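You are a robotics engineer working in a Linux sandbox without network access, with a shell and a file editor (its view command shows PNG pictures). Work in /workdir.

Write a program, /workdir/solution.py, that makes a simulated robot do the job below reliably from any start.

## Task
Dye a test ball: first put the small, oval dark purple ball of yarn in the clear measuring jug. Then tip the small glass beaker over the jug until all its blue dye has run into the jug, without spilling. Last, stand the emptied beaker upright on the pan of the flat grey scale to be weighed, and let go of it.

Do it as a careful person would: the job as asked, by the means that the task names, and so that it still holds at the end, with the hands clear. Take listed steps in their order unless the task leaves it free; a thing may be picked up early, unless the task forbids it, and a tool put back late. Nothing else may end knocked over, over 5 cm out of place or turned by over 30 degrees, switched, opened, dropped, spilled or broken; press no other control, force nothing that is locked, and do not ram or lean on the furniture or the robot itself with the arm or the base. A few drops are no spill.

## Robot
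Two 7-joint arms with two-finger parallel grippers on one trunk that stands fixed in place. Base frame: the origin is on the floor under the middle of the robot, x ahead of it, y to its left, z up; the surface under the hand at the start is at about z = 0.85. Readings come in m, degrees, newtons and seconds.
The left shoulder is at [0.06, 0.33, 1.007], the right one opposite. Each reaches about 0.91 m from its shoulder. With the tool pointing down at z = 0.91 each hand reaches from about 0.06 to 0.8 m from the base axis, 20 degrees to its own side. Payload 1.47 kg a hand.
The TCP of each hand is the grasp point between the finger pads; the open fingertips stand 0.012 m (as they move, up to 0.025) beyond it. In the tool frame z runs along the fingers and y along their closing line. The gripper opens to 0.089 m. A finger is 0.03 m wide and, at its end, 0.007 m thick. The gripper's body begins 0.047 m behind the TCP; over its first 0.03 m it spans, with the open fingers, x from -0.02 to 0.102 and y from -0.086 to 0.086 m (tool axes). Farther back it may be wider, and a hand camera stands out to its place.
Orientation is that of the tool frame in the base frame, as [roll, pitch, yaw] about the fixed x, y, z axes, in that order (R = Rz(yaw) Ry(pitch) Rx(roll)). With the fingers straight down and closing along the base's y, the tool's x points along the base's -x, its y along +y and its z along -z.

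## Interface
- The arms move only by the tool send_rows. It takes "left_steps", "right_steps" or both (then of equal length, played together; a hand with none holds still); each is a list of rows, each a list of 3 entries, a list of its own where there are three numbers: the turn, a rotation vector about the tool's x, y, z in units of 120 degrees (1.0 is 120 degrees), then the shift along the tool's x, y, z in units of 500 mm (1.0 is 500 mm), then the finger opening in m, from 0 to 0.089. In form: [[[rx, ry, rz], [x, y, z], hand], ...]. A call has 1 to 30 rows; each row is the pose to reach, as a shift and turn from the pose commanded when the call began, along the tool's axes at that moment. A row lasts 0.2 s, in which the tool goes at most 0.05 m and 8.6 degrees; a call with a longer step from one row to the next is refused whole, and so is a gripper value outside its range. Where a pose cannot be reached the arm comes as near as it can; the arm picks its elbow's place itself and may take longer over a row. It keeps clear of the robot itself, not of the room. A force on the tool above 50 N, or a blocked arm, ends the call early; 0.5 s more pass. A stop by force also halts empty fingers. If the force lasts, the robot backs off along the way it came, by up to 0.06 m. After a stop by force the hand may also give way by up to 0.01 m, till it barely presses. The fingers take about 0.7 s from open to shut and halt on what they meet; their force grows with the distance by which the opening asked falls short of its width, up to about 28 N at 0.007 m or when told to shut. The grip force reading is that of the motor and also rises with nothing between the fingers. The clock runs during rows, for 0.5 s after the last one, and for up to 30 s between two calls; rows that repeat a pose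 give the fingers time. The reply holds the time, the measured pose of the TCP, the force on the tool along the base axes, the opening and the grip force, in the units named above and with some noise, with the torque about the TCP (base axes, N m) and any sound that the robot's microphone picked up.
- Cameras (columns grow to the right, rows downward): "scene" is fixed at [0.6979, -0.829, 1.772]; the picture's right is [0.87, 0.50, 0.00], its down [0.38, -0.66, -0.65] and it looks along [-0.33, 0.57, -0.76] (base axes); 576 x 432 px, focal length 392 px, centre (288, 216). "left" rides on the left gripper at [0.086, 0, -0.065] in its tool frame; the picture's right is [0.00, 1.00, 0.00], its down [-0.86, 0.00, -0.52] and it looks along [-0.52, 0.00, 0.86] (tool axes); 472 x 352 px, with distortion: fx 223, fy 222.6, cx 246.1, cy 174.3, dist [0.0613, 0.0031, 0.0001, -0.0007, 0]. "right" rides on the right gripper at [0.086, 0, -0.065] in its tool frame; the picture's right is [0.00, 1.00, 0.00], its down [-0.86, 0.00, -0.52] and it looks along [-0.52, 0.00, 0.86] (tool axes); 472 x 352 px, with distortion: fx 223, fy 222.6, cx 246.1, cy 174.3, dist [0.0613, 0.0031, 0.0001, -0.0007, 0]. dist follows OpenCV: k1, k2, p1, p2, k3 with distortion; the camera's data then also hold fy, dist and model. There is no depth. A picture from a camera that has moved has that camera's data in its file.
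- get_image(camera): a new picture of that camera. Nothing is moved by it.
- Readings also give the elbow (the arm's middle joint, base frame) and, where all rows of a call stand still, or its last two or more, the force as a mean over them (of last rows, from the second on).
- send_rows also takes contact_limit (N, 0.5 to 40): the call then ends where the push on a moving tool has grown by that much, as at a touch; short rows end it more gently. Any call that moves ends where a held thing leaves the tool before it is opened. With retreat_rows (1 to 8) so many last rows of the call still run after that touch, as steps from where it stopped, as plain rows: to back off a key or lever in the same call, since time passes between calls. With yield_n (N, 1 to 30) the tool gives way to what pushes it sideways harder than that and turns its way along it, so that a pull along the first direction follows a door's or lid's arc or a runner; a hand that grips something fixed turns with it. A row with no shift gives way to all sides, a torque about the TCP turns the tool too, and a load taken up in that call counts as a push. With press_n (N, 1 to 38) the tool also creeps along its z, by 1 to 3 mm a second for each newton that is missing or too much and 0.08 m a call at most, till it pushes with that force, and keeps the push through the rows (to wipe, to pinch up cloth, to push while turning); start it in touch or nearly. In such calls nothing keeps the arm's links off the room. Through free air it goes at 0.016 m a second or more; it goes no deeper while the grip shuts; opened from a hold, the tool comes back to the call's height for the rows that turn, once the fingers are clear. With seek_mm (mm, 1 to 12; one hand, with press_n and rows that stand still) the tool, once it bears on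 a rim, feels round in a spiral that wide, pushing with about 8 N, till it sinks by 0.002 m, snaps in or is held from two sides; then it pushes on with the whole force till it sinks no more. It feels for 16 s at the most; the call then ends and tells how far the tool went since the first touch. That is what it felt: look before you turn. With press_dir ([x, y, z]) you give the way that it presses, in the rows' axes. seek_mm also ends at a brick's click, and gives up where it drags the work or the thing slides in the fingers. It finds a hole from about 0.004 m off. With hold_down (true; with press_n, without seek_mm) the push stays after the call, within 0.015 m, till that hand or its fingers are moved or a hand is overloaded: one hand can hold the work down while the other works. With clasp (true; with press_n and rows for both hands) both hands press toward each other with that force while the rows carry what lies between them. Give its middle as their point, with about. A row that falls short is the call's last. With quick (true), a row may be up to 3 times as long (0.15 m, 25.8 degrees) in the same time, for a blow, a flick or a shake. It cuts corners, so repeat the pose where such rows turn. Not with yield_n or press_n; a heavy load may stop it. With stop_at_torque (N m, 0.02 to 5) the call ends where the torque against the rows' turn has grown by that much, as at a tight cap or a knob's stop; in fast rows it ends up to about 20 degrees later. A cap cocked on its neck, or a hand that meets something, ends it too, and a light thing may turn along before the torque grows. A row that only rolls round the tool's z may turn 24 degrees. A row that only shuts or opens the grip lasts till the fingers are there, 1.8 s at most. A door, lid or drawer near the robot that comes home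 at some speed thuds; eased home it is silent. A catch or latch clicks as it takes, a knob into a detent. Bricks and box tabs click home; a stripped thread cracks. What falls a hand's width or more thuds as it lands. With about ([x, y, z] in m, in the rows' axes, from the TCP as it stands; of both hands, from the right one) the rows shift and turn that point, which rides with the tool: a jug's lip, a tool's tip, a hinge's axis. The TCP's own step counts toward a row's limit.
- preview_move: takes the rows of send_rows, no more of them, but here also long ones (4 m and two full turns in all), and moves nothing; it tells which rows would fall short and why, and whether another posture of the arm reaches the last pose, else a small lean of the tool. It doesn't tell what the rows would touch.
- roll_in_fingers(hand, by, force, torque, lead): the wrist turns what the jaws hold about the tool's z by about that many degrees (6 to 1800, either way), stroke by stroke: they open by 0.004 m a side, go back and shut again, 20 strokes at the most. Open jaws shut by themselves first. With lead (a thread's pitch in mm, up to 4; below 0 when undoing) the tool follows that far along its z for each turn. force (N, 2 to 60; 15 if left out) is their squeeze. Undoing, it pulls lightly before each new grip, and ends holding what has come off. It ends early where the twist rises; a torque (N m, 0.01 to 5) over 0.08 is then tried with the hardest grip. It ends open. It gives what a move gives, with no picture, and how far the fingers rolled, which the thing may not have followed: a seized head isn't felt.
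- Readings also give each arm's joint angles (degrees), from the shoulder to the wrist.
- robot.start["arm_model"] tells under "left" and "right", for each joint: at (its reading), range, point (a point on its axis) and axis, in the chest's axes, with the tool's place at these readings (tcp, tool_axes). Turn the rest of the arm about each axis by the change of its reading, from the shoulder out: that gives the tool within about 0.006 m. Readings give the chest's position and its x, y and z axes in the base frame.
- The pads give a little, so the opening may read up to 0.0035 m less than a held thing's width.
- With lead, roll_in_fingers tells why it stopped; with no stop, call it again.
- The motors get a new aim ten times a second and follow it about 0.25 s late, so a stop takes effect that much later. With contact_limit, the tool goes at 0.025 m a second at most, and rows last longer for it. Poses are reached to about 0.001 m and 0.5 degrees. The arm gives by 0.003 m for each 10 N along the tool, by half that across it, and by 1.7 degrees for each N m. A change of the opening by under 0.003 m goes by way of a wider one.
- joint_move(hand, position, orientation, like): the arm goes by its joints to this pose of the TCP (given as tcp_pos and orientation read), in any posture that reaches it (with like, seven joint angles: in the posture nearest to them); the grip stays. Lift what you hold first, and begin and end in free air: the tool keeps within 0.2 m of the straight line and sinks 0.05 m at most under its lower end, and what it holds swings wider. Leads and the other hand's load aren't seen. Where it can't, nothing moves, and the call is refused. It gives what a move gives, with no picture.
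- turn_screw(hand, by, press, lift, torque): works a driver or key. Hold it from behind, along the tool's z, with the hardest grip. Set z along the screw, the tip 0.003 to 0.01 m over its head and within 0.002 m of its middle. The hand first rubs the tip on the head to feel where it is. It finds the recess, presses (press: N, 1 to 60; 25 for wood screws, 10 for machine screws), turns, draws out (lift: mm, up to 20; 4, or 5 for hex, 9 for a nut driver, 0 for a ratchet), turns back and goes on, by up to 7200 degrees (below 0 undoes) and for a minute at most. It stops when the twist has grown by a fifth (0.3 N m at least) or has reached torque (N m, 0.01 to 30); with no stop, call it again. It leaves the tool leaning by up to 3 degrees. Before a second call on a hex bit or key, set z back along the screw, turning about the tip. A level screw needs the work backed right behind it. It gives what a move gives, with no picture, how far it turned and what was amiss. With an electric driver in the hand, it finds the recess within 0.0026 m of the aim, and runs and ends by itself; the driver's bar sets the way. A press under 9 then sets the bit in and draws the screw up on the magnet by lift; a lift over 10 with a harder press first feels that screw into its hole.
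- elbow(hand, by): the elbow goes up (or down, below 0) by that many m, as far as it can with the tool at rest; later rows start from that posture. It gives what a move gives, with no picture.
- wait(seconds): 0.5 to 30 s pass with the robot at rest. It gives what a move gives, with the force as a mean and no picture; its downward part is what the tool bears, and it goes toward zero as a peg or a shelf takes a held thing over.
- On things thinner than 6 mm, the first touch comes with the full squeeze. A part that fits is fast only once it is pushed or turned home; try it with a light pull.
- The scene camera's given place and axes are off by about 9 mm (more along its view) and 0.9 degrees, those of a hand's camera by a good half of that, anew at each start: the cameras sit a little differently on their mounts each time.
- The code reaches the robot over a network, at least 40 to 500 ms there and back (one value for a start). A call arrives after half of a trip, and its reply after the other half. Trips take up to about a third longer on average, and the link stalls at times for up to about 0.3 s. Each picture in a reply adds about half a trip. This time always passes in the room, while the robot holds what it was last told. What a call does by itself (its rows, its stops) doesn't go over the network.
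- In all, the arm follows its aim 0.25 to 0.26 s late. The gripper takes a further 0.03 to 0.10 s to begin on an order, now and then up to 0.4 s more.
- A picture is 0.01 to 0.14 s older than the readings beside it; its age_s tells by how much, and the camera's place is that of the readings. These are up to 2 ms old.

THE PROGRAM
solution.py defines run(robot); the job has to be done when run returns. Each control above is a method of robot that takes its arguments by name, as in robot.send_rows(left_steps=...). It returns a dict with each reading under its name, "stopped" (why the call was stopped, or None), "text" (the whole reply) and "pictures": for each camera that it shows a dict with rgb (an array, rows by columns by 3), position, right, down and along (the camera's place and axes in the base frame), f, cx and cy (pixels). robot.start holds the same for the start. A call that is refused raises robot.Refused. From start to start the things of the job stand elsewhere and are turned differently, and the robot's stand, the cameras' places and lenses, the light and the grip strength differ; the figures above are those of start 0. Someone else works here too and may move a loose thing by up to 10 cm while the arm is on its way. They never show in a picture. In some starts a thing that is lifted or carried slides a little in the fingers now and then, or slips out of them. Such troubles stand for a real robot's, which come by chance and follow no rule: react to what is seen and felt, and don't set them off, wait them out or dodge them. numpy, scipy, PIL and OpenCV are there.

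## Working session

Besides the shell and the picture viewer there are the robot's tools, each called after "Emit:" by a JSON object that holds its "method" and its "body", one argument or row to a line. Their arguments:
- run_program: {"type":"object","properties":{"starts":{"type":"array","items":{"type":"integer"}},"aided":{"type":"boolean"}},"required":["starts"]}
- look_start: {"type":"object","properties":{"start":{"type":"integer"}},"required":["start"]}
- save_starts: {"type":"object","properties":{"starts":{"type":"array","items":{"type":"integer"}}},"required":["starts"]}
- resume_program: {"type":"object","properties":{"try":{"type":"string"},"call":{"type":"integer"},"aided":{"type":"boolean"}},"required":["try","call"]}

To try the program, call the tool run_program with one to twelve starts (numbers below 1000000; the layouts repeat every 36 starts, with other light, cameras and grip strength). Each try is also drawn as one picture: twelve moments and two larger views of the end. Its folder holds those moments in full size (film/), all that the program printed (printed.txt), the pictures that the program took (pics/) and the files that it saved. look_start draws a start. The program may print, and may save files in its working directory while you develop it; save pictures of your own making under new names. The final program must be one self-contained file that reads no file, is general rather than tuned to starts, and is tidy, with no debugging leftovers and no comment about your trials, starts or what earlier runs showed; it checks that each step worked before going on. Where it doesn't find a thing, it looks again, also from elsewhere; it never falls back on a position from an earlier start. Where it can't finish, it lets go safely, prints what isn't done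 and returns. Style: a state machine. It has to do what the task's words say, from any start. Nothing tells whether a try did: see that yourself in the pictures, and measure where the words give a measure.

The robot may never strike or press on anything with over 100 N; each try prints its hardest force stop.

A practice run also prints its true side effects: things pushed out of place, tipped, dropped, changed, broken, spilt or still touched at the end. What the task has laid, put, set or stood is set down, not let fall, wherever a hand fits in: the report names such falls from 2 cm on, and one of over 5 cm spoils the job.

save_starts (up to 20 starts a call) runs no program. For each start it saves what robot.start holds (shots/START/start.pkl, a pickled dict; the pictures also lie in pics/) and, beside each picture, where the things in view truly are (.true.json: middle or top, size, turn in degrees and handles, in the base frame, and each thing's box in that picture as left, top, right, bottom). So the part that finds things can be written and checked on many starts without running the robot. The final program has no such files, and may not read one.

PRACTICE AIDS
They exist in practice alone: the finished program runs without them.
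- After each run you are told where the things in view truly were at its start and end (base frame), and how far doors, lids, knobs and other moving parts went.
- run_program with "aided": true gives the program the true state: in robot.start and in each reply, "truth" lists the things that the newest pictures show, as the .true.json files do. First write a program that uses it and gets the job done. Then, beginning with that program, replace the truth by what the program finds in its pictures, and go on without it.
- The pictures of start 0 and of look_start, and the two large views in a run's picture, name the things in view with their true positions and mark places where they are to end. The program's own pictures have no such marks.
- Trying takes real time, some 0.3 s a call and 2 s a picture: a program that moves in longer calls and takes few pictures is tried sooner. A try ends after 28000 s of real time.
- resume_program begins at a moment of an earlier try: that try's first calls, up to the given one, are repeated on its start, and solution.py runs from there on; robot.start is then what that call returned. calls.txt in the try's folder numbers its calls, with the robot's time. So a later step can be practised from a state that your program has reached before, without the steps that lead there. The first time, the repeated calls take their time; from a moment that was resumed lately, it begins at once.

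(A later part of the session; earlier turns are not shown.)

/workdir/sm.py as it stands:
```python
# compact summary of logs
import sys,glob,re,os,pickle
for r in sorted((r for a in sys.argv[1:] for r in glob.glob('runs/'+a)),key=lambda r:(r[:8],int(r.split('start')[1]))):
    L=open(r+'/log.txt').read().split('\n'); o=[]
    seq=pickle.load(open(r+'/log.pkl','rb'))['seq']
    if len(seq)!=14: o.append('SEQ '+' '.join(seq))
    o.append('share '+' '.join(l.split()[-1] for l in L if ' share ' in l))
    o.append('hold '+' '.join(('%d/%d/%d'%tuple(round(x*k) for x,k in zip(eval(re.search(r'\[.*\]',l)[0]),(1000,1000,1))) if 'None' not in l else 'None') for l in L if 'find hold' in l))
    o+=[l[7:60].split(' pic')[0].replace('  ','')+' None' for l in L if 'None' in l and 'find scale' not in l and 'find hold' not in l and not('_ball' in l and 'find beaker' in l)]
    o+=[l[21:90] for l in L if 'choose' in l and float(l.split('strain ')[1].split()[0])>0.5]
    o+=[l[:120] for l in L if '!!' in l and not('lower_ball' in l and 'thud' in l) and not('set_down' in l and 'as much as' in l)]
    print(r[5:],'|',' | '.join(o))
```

Emit:
{"method": "run_program", "body": {
  "starts": [1000,1001,1002,1003,1004,1005,1006,1007,1008,1009,1010,1011]
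}}

```text
start 1000: the program ran to its end; ended at 175 s after 114 calls; force stops 0; side effects: none; picture: runs/019_start1000/film.png
truly, at the start (base frame, m): damson yarn ball middle [0.484, 0.28, 0.869], turned -90.0 degrees; measuring jug middle [0.449, 0.009, 0.922], turned 109.0 degrees; dye beaker middle [0.438, -0.339, 0.897], turned -154.0 degrees; yarn scale pan top [0.708, -0.399, 0.868], turned -86.0 degrees; navy yarn ball middle [0.656, 0.026, 0.873], turned -173.0 degrees
truly, at the end (base frame, m): damson yarn ball middle [0.445, 0.006, 0.882], turned -4.0 degrees; measuring jug middle [0.449, 0.009, 0.922], turned 109.0 degrees; dye beaker middle [0.71, -0.401, 0.915], turned 157.0 degrees; yarn scale pan top [0.708, -0.399, 0.868], turned -86.0 degrees; yarn scale middle [0.69, -0.4, 0.859], turned -86.0 degrees; yarn scale tare button middle [0.608, -0.461, 0.869], slid to -0.0 (shut 0.0, open 0.002); lint roller middle [0.652, -0.549, 0.876], turned 0.0 degrees; lint roller drum middle [0.708, -0.549, 0.876], turned to -0.0 degrees (shut 0.0, open 360.0); stapler arm middle [0.811, -0.6, 0.891], turned to -0.0 degrees (shut 0.0, open 9.0); stapler middle [0.81, -0.6, 0.866], turned 10.0 degrees; bottle yarn ball middle [0.987, -0.413, 0.895], turned 30.0 degrees; threaded madder yarn cop middle [0.75, -0.79, 1.018], turned -90.0 degrees; heather yarn ball middle [0.987, -0.507, 0.895], turned 70.0 degrees; ball basket middle [1.03, -0.46, 0.915], turned -90.0 degrees; rust yarn cop middle [0.585, 0.525, 0.876], turned 83.0 degrees; wad of wool waste middle [0.46, -0.715, 0.857], turned -90.0 degrees
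truly, parts that move: yarn scale tare button slides from 0 (shut) to 2 (open) mm: -0 at the start, -0 to -0 on the way, -0 at the end; lint roller drum turns from 0 (shut) to 360 (open) degrees: -0 at the start, -0 to -0 on the way, -0 at the end; stapler arm turns from 0 (shut) to 9 (open) degrees: -0 at the start, -0 to -0 on the way, -0 at the end
Done: the ball in the jug, the dye poured into the jug, the beaker standing on the scale

start 1001: the program ran to its end; ended at 180 s after 114 calls; force stops 0; side effects: none; picture: runs/019_start1001/film.png
truly, at the start (base frame, m): damson yarn ball middle [0.434, 0.23, 0.869], turned -90.0 degrees; measuring jug middle [0.34, -0.084, 0.922], turned -36.0 degrees; dye beaker middle [0.318, -0.376, 0.897], turned 134.0 degrees; yarn scale pan top [0.658, -0.449, 0.868], turned -86.0 degrees
truly, at the end (base frame, m): damson yarn ball middle [0.335, -0.059, 0.882], turned 45.0 degrees; measuring jug middle [0.34, -0.084, 0.922], turned -36.0 degrees; dye beaker middle [0.658, -0.452, 0.915], turned 86.0 degrees; yarn scale pan top [0.658, -0.449, 0.868], turned -86.0 degrees; yarn scale middle [0.64, -0.45, 0.859], turned -86.0 degrees; yarn scale tare button middle [0.558, -0.511, 0.869], slid to -0.0 (shut 0.0, open 0.002); lint roller drum middle [0.658, -0.599, 0.876], turned to -0.0 degrees (shut 0.0, open 360.0); lint roller middle [0.602, -0.599, 0.876], turned 0.0 degrees; stapler arm middle [0.761, -0.65, 0.891], turned to -0.0 degrees (shut 0.0, open 9.0); stapler middle [0.76, -0.65, 0.866], turned 10.0 degrees; bottle yarn ball middle [0.937, -0.463, 0.895], turned 30.0 degrees; heather yarn ball middle [0.937, -0.557, 0.895], turned 70.0 degrees; ball basket middle [0.98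, -0.51, 0.915], turned -90.0 degrees; moss yarn ball middle [0.844, -0.156, 0.879], turned -172.0 degrees; charcoal marl yarn cop middle [0.806, -0.11, 0.925], turned 80.0 degrees; madder yarn ball middle [1.023, -0.416, 0.895], turned -90.0 degrees
truly, parts that move: yarn scale tare button slides from 0 (shut) to 2 (open) mm: -0 at the start, -0 to -0 on the way, -0 at the end; lint roller drum turns from 0 (shut) to 360 (open) degrees: -0 at the start, -0 to -0 on the way, -0 at the end; stapler arm turns from 0 (shut) to 9 (open) degrees: -0 at the start, -0 to -0 on the way, -0 at the end
Done: the ball in the jug, the dye poured into the jug, the beaker standing on the scale

start 1002: the program ran to its end; ended at 203 s after 115 calls; force stops 0; side effects: none; picture: runs/019_start1002/film.png
truly, at the start (base frame, m): damson yarn ball middle [0.383, 0.33, 0.869], turned -90.0 degrees; measuring jug middle [0.245, 0.087, 0.922], turned 23.0 degrees; dye beaker middle [0.376, -0.332, 0.897], turned 94.0 degrees; yarn scale pan top [0.608, -0.349, 0.868], turned -86.0 degrees; navy yarn ball middle [0.556, 0.076, 0.873], turned -173.0 degrees
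truly, at the end (base frame, m): damson yarn ball middle [0.211, 0.071, 0.882], turned 22.0 degrees; measuring jug middle [0.245, 0.087, 0.922], turned 23.0 degrees; dye beaker middle [0.604, -0.349, 0.915], turned 54.0 degrees; yarn scale pan top [0.608, -0.349, 0.868], turned -86.0 degrees; yarn scale middle [0.59, -0.35, 0.859], turned -86.0 degrees; yarn scale tare button middle [0.508, -0.411, 0.869], slid to -0.0 (shut 0.0, open 0.002); lint roller drum middle [0.608, -0.499, 0.876], turned to -0.0 degrees (shut 0.0, open 360.0); lint roller middle [0.552, -0.499, 0.876], turned 0.0 degrees; stapler arm middle [0.711, -0.55, 0.891], turned to -0.0 degrees (shut 0.0, open 9.0); stapler middle [0.71, -0.55, 0.866], turned 10.0 degrees; bottle yarn ball middle [0.887, -0.363, 0.895], turned 30.0 degrees; heather yarn ball middle [0.887, -0.457, 0.895], turned 70.0 degrees; threaded madder yarn cop middle [0.65, -0.74, 1.018], turned -90.0 degrees; ball basket middle [0.93, -0.41, 0.915], turned -90.0 degrees; moss yarn ball middle [0.794, -0.056, 0.879], turned -172.0 degrees; charcoal marl yarn cop middle [0.756, -0.01, 0.925], turned 80.0 degrees
truly, parts that move: lint roller drum turns from 0 (shut) to 360 (open) degrees: -0 at the start, -0 to -0 on the way, -0 at the end; stapler arm turns from 0 (shut) to 9 (open) degrees: -0 at the start, -0 to -0 on the way, -0 at the end; yarn scale tare button slides from 0 (shut) to 2 (open) mm: -0 at the start, -0 to -0 on the way, -0 at the end
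Done: the ball in the jug, the dye poured into the jug, the beaker standing on the scale

start 1003: the program ran to its end; ended at 158 s after 114 calls; force stops 0; side effects: none; picture: runs/019_start1003/film.png
truly, at the start (base frame, m): damson yarn ball middle [0.484, 0.28, 0.869], turned -90.0 degrees; measuring jug middle [0.485, 0.028, 0.922], turned 88.0 degrees; dye beaker middle [0.406, -0.281, 0.897], turned 75.0 degrees; yarn scale pan top [0.708, -0.399, 0.868], turned -86.0 degrees
truly, at the end (base frame, m): damson yarn ball middle [0.481, 0.024, 0.882], turned -118.0 degrees; measuring jug middle [0.485, 0.028, 0.922], turned 88.0 degrees; dye beaker middle [0.703, -0.398, 0.915], turned 19.0 degrees; yarn scale pan top [0.708, -0.399, 0.868], turned -86.0 degrees; yarn scale middle [0.69, -0.4, 0.859], turned -86.0 degrees; yarn scale tare button middle [0.608, -0.461, 0.869], slid to -0.0 (shut 0.0, open 0.002); lint roller drum middle [0.708, -0.549, 0.876], turned to -0.0 degrees (shut 0.0, open 360.0); lint roller middle [0.652, -0.549, 0.876], turned 0.0 degrees; stapler arm middle [0.811, -0.6, 0.891], turned to -0.0 degrees (shut 0.0, open 9.0); stapler middle [0.81, -0.6, 0.866], turned 10.0 degrees; bottle yarn ball middle [0.987, -0.413, 0.895], turned 30.0 degrees; heather yarn ball middle [0.987, -0.507, 0.895], turned 70.0 degrees; threaded madder yarn cop middle [0.75, -0.79, 1.018], turned -90.0 degrees; ball basket middle [1.03, -0.46, 0.915], turned -90.0 degrees; moss yarn ball middle [0.894, -0.106, 0.879], turned -172.0 degrees; charcoal marl yarn cop middle [0.856, -0.06, 0.925], turned 80.0 degrees
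truly, parts that move: yarn scale tare button slides from 0 (shut) to 2 (open) mm: -0 at the start, -0 to -0 on the way, -0 at the end; lint roller drum turns from 0 (shut) to 360 (open) degrees: -0 at the start, -0 to -0 on the way, -0 at the end; stapler arm turns from 0 (shut) to 9 (open) degrees: -0 at the start, -0 to -0 on the way, -0 at the end
Done: the ball in the jug, the dye poured into the jug, the beaker standing on the scale

start 1004: the program ran to its end; ended at 201 s after 114 calls; force stops 0; side effects: none; picture: runs/019_start1004/film.png
truly, at the start (base frame, m): damson yarn ball middle [0.434, 0.33, 0.869], turned -90.0 degrees; measuring jug middle [0.317, 0.037, 0.922], turned -178.0 degrees; dye beaker middle [0.277, -0.099, 0.897], turned 38.0 degrees; yarn scale pan top [0.658, -0.349, 0.868], turned -86.0 degrees
truly, at the end (base frame, m): damson yarn ball middle [0.324, 0.047, 0.882], turned -144.0 degrees; measuring jug middle [0.317, 0.037, 0.922], turned -178.0 degrees; dye beaker middle [0.658, -0.351, 0.915], turned -36.0 degrees; yarn scale pan top [0.658, -0.349, 0.868], turned -86.0 degrees; yarn scale middle [0.64, -0.35, 0.859], turned -86.0 degrees; yarn scale tare button middle [0.558, -0.411, 0.869], slid to -0.0 (shut 0.0, open 0.002); lint roller drum middle [0.658, -0.499, 0.876], turned to -0.0 degrees (shut 0.0, open 360.0); lint roller middle [0.602, -0.499, 0.876], turned 0.0 degrees; stapler arm middle [0.761, -0.55, 0.891], turned to -0.0 degrees (shut 0.0, open 9.0); stapler middle [0.76, -0.55, 0.866], turned 10.0 degrees; bottle yarn ball middle [0.937, -0.363, 0.895], turned 30.0 degrees; heather yarn ball middle [0.937, -0.457, 0.895], turned 70.0 degrees; ball basket middle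 [0.98, -0.41, 0.915], turned -90.0 degrees; moss yarn ball middle [0.844, -0.056, 0.879], turned -172.0 degrees; gorse yarn ball middle [1.023, -0.41, 0.895], turned -50.0 degrees; madder yarn ball middle [1.023, -0.316, 0.895], turned -90.0 degrees
truly, parts that move: yarn scale tare button slides from 0 (shut) to 2 (open) mm: -0 at the start, -0 to -0 on the way, -0 at the end; lint roller drum turns from 0 (shut) to 360 (open) degrees: -0 at the start, -0 to -0 on the way, -0 at the end; stapler arm turns from 0 (shut) to 9 (open) degrees: -0 at the start, -0 to -0 on the way, -0 at the end
Done: the ball in the jug, the dye poured into the jug, the beaker standing on the scale

start 1005: the program ran to its end; ended at 167 s after 114 calls; force stops 0; side effects: none; picture: runs/019_start1005/film.png
truly, at the start (base frame, m): damson yarn ball middle [0.434, 0.28, 0.869], turned -90.0 degrees; measuring jug middle [0.322, -0.02, 0.922], turned 112.0 degrees; dye beaker middle [0.512, -0.081, 0.897], turned -178.0 degrees; yarn scale pan top [0.658, -0.399, 0.868], turned -86.0 degrees
truly, at the end (base frame, m): damson yarn ball middle [0.325, -0.021, 0.882], turned 59.0 degrees; measuring jug middle [0.322, -0.02, 0.922], turned 112.0 degrees; dye beaker middle [0.657, -0.404, 0.915], turned 101.0 degrees; yarn scale pan top [0.658, -0.399, 0.868], turned -86.0 degrees; yarn scale middle [0.64, -0.4, 0.859], turned -86.0 degrees; yarn scale tare button middle [0.558, -0.461, 0.869], slid to -0.0 (shut 0.0, open 0.002); lint roller drum middle [0.658, -0.549, 0.876], turned to -0.0 degrees (shut 0.0, open 360.0); lint roller middle [0.602, -0.549, 0.876], turned 0.0 degrees; stapler arm middle [0.761, -0.6, 0.891], turned to -0.0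 degrees (shut 0.0, open 9.0); stapler middle [0.76, -0.6, 0.866], turned 10.0 degrees; bottle yarn ball middle [0.937, -0.413, 0.895], turned 30.0 degrees; heather yarn ball middle [0.937, -0.507, 0.895], turned 70.0 degrees; threaded madder yarn cop middle [0.7, -0.79, 1.018], turned -90.0 degrees; ball basket middle [0.98, -0.46, 0.915], turned -90.0 degrees; moss yarn ball middle [0.844, -0.106, 0.879], turned -172.0 degrees; charcoal marl yarn cop middle [0.806, -0.06, 0.925], turned 80.0 degrees
truly, parts that move: yarn scale tare button slides from 0 (shut) to 2 (open) mm: -0 at the start, -0 to -0 on the way, -0 at the end; lint roller drum turns from 0 (shut) to 360 (open) degrees: -0 at the start, -0 to -0 on the way, -0 at the end; stapler arm turns from 0 (shut) to 9 (open) degrees: -0 at the start, -0 to -0 on the way, -0 at the end
Done: the ball in the jug, the dye poured into the jug, the beaker standing on the scale

start 1006: the program ran to its end; ended at 164 s after 115 calls; force stops 0; side effects: none; picture: runs/019_start1006/film.png
truly, at the start (base frame, m): damson yarn ball middle [0.434, 0.28, 0.869], turned -90.0 degrees; measuring jug middle [0.465, -0.029, 0.922], turned 174.0 degrees; dye beaker middle [0.312, 0.034, 0.897], turned -175.0 degrees; yarn scale pan top [0.658, -0.399, 0.868], turned -86.0 degrees
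truly, at the end (base frame, m): damson yarn ball middle [0.492, -0.036, 0.882], turned 59.0 degrees; measuring jug middle [0.465, -0.029, 0.922], turned 174.0 degrees; dye beaker middle [0.66, -0.393, 0.915], turned 149.0 degrees; yarn scale pan top [0.658, -0.399, 0.868], turned -86.0 degrees; yarn scale middle [0.64, -0.4, 0.859], turned -86.0 degrees; yarn scale tare button middle [0.558, -0.461, 0.869], slid to -0.0 (shut 0.0, open 0.002); lint roller drum middle [0.658, -0.549, 0.876], turned to -0.0 degrees (shut 0.0, open 360.0); lint roller middle [0.602, -0.549, 0.876], turned 0.0 degrees; stapler arm middle [0.761, -0.6, 0.891], turned to -0.0 degrees (shut 0.0, open 9.0); stapler middle [0.76, -0.6, 0.866], turned 10.0 degrees; bottle yarn ball middle [0.937, -0.413, 0.895], turned 30.0 degrees; heather yarn ball middle [0.937, -0.507, 0.895], turned 70.0 degrees; ball basket middle [0.98, -0.46, 0.915], turned -90.0 degrees; moss yarn ball middle [0.844, -0.106, 0.879], turned -172.0 degrees; charcoal marl yarn cop middle [0.806, -0.06, 0.925], turned 80.0 degrees; threaded madder yarn cop middle [0.7, -0.79, 1.018], turned -90.0 degrees
truly, parts that move: yarn scale tare button slides from 0 (shut) to 2 (open) mm: -0 at the start, -0 to -0 on the way, -0 at the end; lint roller drum turns from 0 (shut) to 360 (open) degrees: -0 at the start, -0 to -0 on the way, -0 at the end; stapler arm turns from 0 (shut) to 9 (open) degrees: -0 at the start, -0 to -0 on the way, -0 at the end
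Done: the ball in the jug, the dye poured into the jug, the beaker standing on the scale

start 1007: the program ran to its end; ended at 198 s after 115 calls; force stops 0; side effects: none; picture: runs/019_start1007/film.png
truly, at the start (base frame, m): damson yarn ball middle [0.383, 0.28, 0.869], turned -90.0 degrees; measuring jug middle [0.271, 0.067, 0.922], turned 169.0 degrees; dye beaker middle [0.556, -0.212, 0.897], turned 39.0 degrees; yarn scale pan top [0.608, -0.399, 0.868], turned -86.0 degrees
truly, at the end (base frame, m): damson yarn ball middle [0.272, 0.062, 0.882], turned -57.0 degrees; measuring jug middle [0.271, 0.067, 0.922], turned 169.0 degrees; dye beaker middle [0.606, -0.402, 0.915], turned 33.0 degrees; yarn scale pan top [0.608, -0.399, 0.868], turned -86.0 degrees; yarn scale middle [0.59, -0.4, 0.859], turned -86.0 degrees; yarn scale tare button middle [0.508, -0.461, 0.869], slid to -0.0 (shut 0.0, open 0.002); lint roller drum middle [0.608, -0.549, 0.876], turned to -0.0 degrees (shut 0.0, open 360.0); lint roller middle [0.552, -0.549, 0.876], turned 0.0 degrees; stapler arm middle [0.711, -0.6, 0.891], turned to -0.0 degrees (shut 0.0, open 9.0); stapler middle [0.71, -0.6, 0.866], turned 10.0 degrees; bottle yarn ball middle [0.887, -0.413, 0.895], turned 30.0 degrees; heather yarn ball middle [0.887, -0.507, 0.895], turned 70.0 degrees; ball basket middle [0.93, -0.46, 0.915], turned -90.0 degrees; rust yarn cop middle [0.485, 0.525, 0.876], turned 83.0 degrees; moss yarn ball middle [0.794, -0.106, 0.879], turned -172.0 degrees; charcoal marl yarn cop middle [0.756, -0.06, 0.925], turned 80.0 degrees
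truly, parts that move: yarn scale tare button slides from 0 (shut) to 2 (open) mm: -0 at the start, -0 to -0 on the way, -0 at the end; lint roller drum turns from 0 (shut) to 360 (open) degrees: -0 at the start, -0 to -0 on the way, -0 at the end; stapler arm turns from 0 (shut) to 9 (open) degrees: -0 at the start, -0 to -0 on the way, -0 at the end
Done: the ball in the jug, the dye poured into the jug, the beaker standing on the scale

start 1008: the program ran to its end; ended at 214 s after 114 calls; force stops 0; side effects: none; picture: runs/019_start1008/film.png
truly, at the start (base frame, m): damson yarn ball middle [0.383, 0.23, 0.869], turned -90.0 degrees; measuring jug middle [0.265, -0.119, 0.922], turned 160.0 degrees; dye beaker middle [0.367, -0.368, 0.897], turned -24.0 degrees; yarn scale pan top [0.608, -0.449, 0.868], turned -86.0 degrees; navy yarn ball middle [0.556, -0.024, 0.873], turned -173.0 degrees; silver marl yarn cop middle [0.687, -0.018, 0.919], turned 83.0 degrees; shaggy cream yarn cop middle [0.686, 0.052, 0.901], turned 66.0 degrees; denim heather yarn cop middle [0.655, -0.065, 0.875], turned -70.0 degrees
truly, at the end (base frame, m): damson yarn ball middle [0.258, -0.119, 0.882], turned -16.0 degrees; measuring jug middle [0.265, -0.119, 0.922], turned 160.0 degrees; dye beaker middle [0.606, -0.445, 0.915], turned -77.0 degrees; yarn scale pan top [0.608, -0.449, 0.868], turned -86.0 degrees; yarn scale middle [0.59, -0.45, 0.859], turned -86.0 degrees; yarn scale tare button middle [0.508, -0.511, 0.869], slid to -0.0 (shut 0.0, open 0.002); lint roller drum middle [0.608, -0.599, 0.876], turned to -0.0 degrees (shut 0.0, open 360.0); lint roller middle [0.552, -0.599, 0.876], turned 0.0 degrees; stapler arm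 middle [0.711, -0.65, 0.891], turned to -0.0 degrees (shut 0.0, open 9.0); stapler middle [0.71, -0.65, 0.866], turned 10.0 degrees; bottle yarn ball middle [0.887, -0.463, 0.895], turned 30.0 degrees; heather yarn ball middle [0.887, -0.557, 0.895], turned 70.0 degrees; ball basket middle [0.93, -0.51, 0.915], turned -90.0 degrees; moss yarn ball middle [0.794, -0.156, 0.879], turned -172.0 degrees; charcoal marl yarn cop middle [0.756, -0.11, 0.925], turned 80.0 degrees; madder yarn ball middle [0.973, -0.416, 0.895], turned -90.0 degrees
truly, parts that move: yarn scale tare button slides from 0 (shut) to 2 (open) mm: -0 at the start, -0 to -0 on the way, -0 at the end; lint roller drum turns from 0 (shut) to 360 (open) degrees: -0 at the start, -0 to -0 on the way, -0 at the end; stapler arm turns from 0 (shut) to 9 (open) degrees: -0 at the start, -0 to -0 on the way, -0 at the end
Done: the ball in the jug, the dye poured into the jug, the beaker standing on the scale

start 1009: the program ran to its end; ended at 155 s after 114 calls; force stops 0; side effects: none; picture: runs/019_start1009/film.png
truly, at the start (base frame, m): damson yarn ball middle [0.434, 0.33, 0.869], turned -90.0 degrees; measuring jug middle [0.398, 0.144, 0.922], turned -127.0 degrees; dye beaker middle [0.34, -0.038, 0.897], turned -41.0 degrees; yarn scale pan top [0.658, -0.349, 0.868], turned -86.0 degrees
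truly, at the end (base frame, m): damson yarn ball middle [0.386, 0.15, 0.882], turned 19.0 degrees; measuring jug middle [0.398, 0.144, 0.922], turned -127.0 degrees; dye beaker middle [0.657, -0.351, 0.915], turned -134.0 degrees; yarn scale pan top [0.658, -0.349, 0.868], turned -86.0 degrees; yarn scale middle [0.64, -0.35, 0.859], turned -86.0 degrees; yarn scale tare button middle [0.558, -0.411, 0.869], slid to -0.0 (shut 0.0, open 0.002); lint roller drum middle [0.658, -0.499, 0.876], turned to -0.0 degrees (shut 0.0, open 360.0); lint roller middle [0.602, -0.499, 0.876], turned 0.0 degrees; stapler arm middle [0.761, -0.55, 0.891], turned to -0.0 degrees (shut 0.0, open 9.0); stapler middle [0.76, -0.55, 0.866], turned 10.0 degrees; bottle yarn ball middle [0.937, -0.363, 0.895], turned 30.0 degrees; heather yarn ball middle [0.937, -0.457, 0.895], turned 70.0 degrees; threaded madder yarn cop middle [0.7, -0.74, 1.018], turned -90.0 degrees; ball basket middle [0.98, -0.41, 0.915], turned -90.0 degrees; rust yarn cop middle [0.535, 0.575, 0.876], turned 83.0 degrees; moss yarn ball middle [0.844, -0.056, 0.879], turned -172.0 degrees
truly, parts that move: yarn scale tare button slides from 0 (shut) to 2 (open) mm: -0 at the start, -0 to -0 on the way, -0 at the end; lint roller drum turns from 0 (shut) to 360 (open) degrees: -0 at the start, -0 to -0 on the way, -0 at the end; stapler arm turns from 0 (shut) to 9 (open) degrees: -0 at the start, -0 to -0 on the way, -0 at the end
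Done: the ball in the jug, the dye poured into the jug, the beaker standing on the scale

start 1010: the program ran to its end; ended at 175 s after 115 calls; force stops 0; side effects: none; picture: runs/019_start1010/film.png
truly, at the start (base frame, m): damson yarn ball middle [0.384, 0.28, 0.869], turned -90.0 degrees; measuring jug middle [0.348, 0.114, 0.922], turned -11.0 degrees; dye beaker middle [0.246, -0.047, 0.897], turned -156.0 degrees; yarn scale pan top [0.608, -0.399, 0.868], turned -86.0 degrees; navy yarn ball middle [0.556, 0.026, 0.873], turned -173.0 degrees
truly, at the end (base frame, m): damson yarn ball middle [0.325, 0.127, 0.882], turned 4.0 degrees; measuring jug middle [0.348, 0.114, 0.922], turned -11.0 degrees; dye beaker middle [0.609, -0.402, 0.915], turned 98.0 degrees; yarn scale pan top [0.608, -0.399, 0.868], turned -86.0 degrees; yarn scale middle [0.59, -0.4, 0.859], turned -86.0 degrees; yarn scale tare button middle [0.508, -0.461, 0.869], slid to -0.0 (shut 0.0, open 0.002); lint roller drum middle [0.608, -0.549, 0.876], turned to -0.0 degrees (shut 0.0, open 360.0); lint roller middle [0.552, -0.549, 0.876], turned 0.0 degrees; stapler arm middle [0.711, -0.6, 0.891], turned to -0.0 degrees (shut 0.0, open 9.0); stapler middle [0.71, -0.6, 0.866], turned 10.0 degrees; bottle yarn ball middle [0.887, -0.413, 0.895], turned 30.0 degrees; heather yarn ball middle [0.887, -0.507, 0.895], turned 70.0 degrees; rust yarn cop middle [0.485, 0.525, 0.876], turned 83.0 degrees; threaded madder yarn cop middle [0.65, -0.79, 1.018], turned -90.0 degrees; ball basket middle [0.93, -0.46, 0.915], turned -90.0 degrees; moss yarn ball middle [0.794, -0.106, 0.879], turned -172.0 degrees
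truly, parts that move: yarn scale tare button slides from 0 (shut) to 2 (open) mm: -0 at the start, -0 to -0 on the way, -0 at the end; lint roller drum turns from 0 (shut) to 360 (open) degrees: -0 at the start, -0 to -0 on the way, -0 at the end; stapler arm turns from 0 (shut) to 9 (open) degrees: -0 at the start, -0 to -0 on the way, -0 at the end
Done: the ball in the jug, the dye poured into the jug, the beaker standing on the scale

start 1011: the program ran to its end; ended at 156 s after 115 calls; force stops 0; side effects: none; picture: runs/019_start1011/film.png
truly, at the start (base frame, m): damson yarn ball middle [0.433, 0.33, 0.869], turned -90.0 degrees; measuring jug middle [0.363, 0.19, 0.922], turned -6.0 degrees; dye beaker middle [0.358, -0.021, 0.897], turned -123.0 degrees; yarn scale pan top [0.658, -0.349, 0.868], turned -86.0 degrees
truly, at the end (base frame, m): damson yarn ball middle [0.334, 0.181, 0.882], turned 49.0 degrees; measuring jug middle [0.363, 0.19, 0.922], turned -6.0 degrees; dye beaker middle [0.656, -0.351, 0.915], turned 150.0 degrees; yarn scale pan top [0.658, -0.349, 0.868], turned -86.0 degrees; yarn scale middle [0.64, -0.35, 0.859], turned -86.0 degrees; yarn scale tare button middle [0.558, -0.411, 0.869], slid to -0.0 (shut 0.0, open 0.002); lint roller drum middle [0.658, -0.499, 0.876], turned to -0.0 degrees (shut 0.0, open 360.0); lint roller middle [0.602, -0.499, 0.876], turned 0.0 degrees; stapler arm middle [0.761, -0.55, 0.891], turned to -0.0 degrees (shut 0.0, open 9.0); stapler middle [0.76, -0.55, 0.866], turned 10.0 degrees; bottle yarn ball middle [0.937, -0.363, 0.895], turned 30.0 degrees; heather yarn ball middle [0.937, -0.457, 0.895], turned 70.0 degrees; rust yarn cop middle [0.535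, 0.575, 0.876], turned 83.0 degrees; ball basket middle [0.98, -0.41, 0.915], turned -90.0 degrees; moss yarn ball middle [0.844, -0.056, 0.879], turned -172.0 degrees; charcoal marl yarn cop middle [0.806, -0.01, 0.925], turned 80.0 degrees
truly, parts that move: yarn scale tare button slides from 0 (shut) to 2 (open) mm: -0 at the start, -0 to -0 on the way, -0 at the end; lint roller drum turns from 0 (shut) to 360 (open) degrees: -0 at the start, -0 to -0 on the way, -0 at the end; stapler arm turns from 0 (shut) to 9 (open) degrees: -0 at the start, -0 to -0 on the way, -0 at the end
Done: the ball in the jug, the dye poured into the jug, the beaker standing on the scale
```

```bash
cd /workdir; python3 sm.py '019*' | cut -c1-900
```

```text
019_start1000 | share 0.40 0.64 | hold 4/70/0 3/70/0 2/70/0 3/70/0 6/70/1 7/70/1
019_start1001 | share 0.56 0.48 | hold 8/70/0 7/71/0 6/70/-1 7/72/-2 8/71/-2 8/71/-1
019_start1002 | share 0.56 0.87 | hold 6/73/-1 4/74/-1 4/74/-1 4/74/-2 -2/80/-10 -3/80/-11
019_start1003 | share 0.42 0.46 | hold 4/71/0 3/76/-3 3/76/-3 3/76/-3 1/76/-3 1/76/-3
019_start1004 | share 0.56 0.58 | hold 7/70/-1 5/70/-1 6/70/-1 8/71/-9 9/70/-7 8/70/-7
019_start1005 | share 0.56 0.64 | hold 4/70/2 4/70/2 4/69/1 4/70/4 7/69/3 8/72/0 | choose to set the beaker down [33.51, 0.0] strain 0.54 0.1s
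019_start1006 | share 0.57 0.67 | hold 8/73/0 4/71/-4 4/68/1 5/70/0 4/72/-2 3/73/-2
019_start1007 | share 0.42 0.67 | hold 5/68/-1 2/70/-1 3/70/-1 2/70/-2 2/68/0 3/69/-3
019_start1008 | share 0.56 0.72 | hold 6/72/0 6/73/-1 4/72/-1 4/72/-1 9/72/0 9/73/0
019_start1009 | share 0.58 0.88 | hold 5/69/1 5/70/-1 5/69/1 4/71/-1 6/71/-3 4/71/-3
019_start1010 | share 0.40 0.63 | hold 5/71/1 5/72/-1 5/72/1 4/72/-1 1/77/-3 0/77/-3
019_start1011 | share 0.55 0.91 | hold 5/72/-2 3/73/-3 2/74/-6 4/76/-7 4/76/-5 4/74/-3
```

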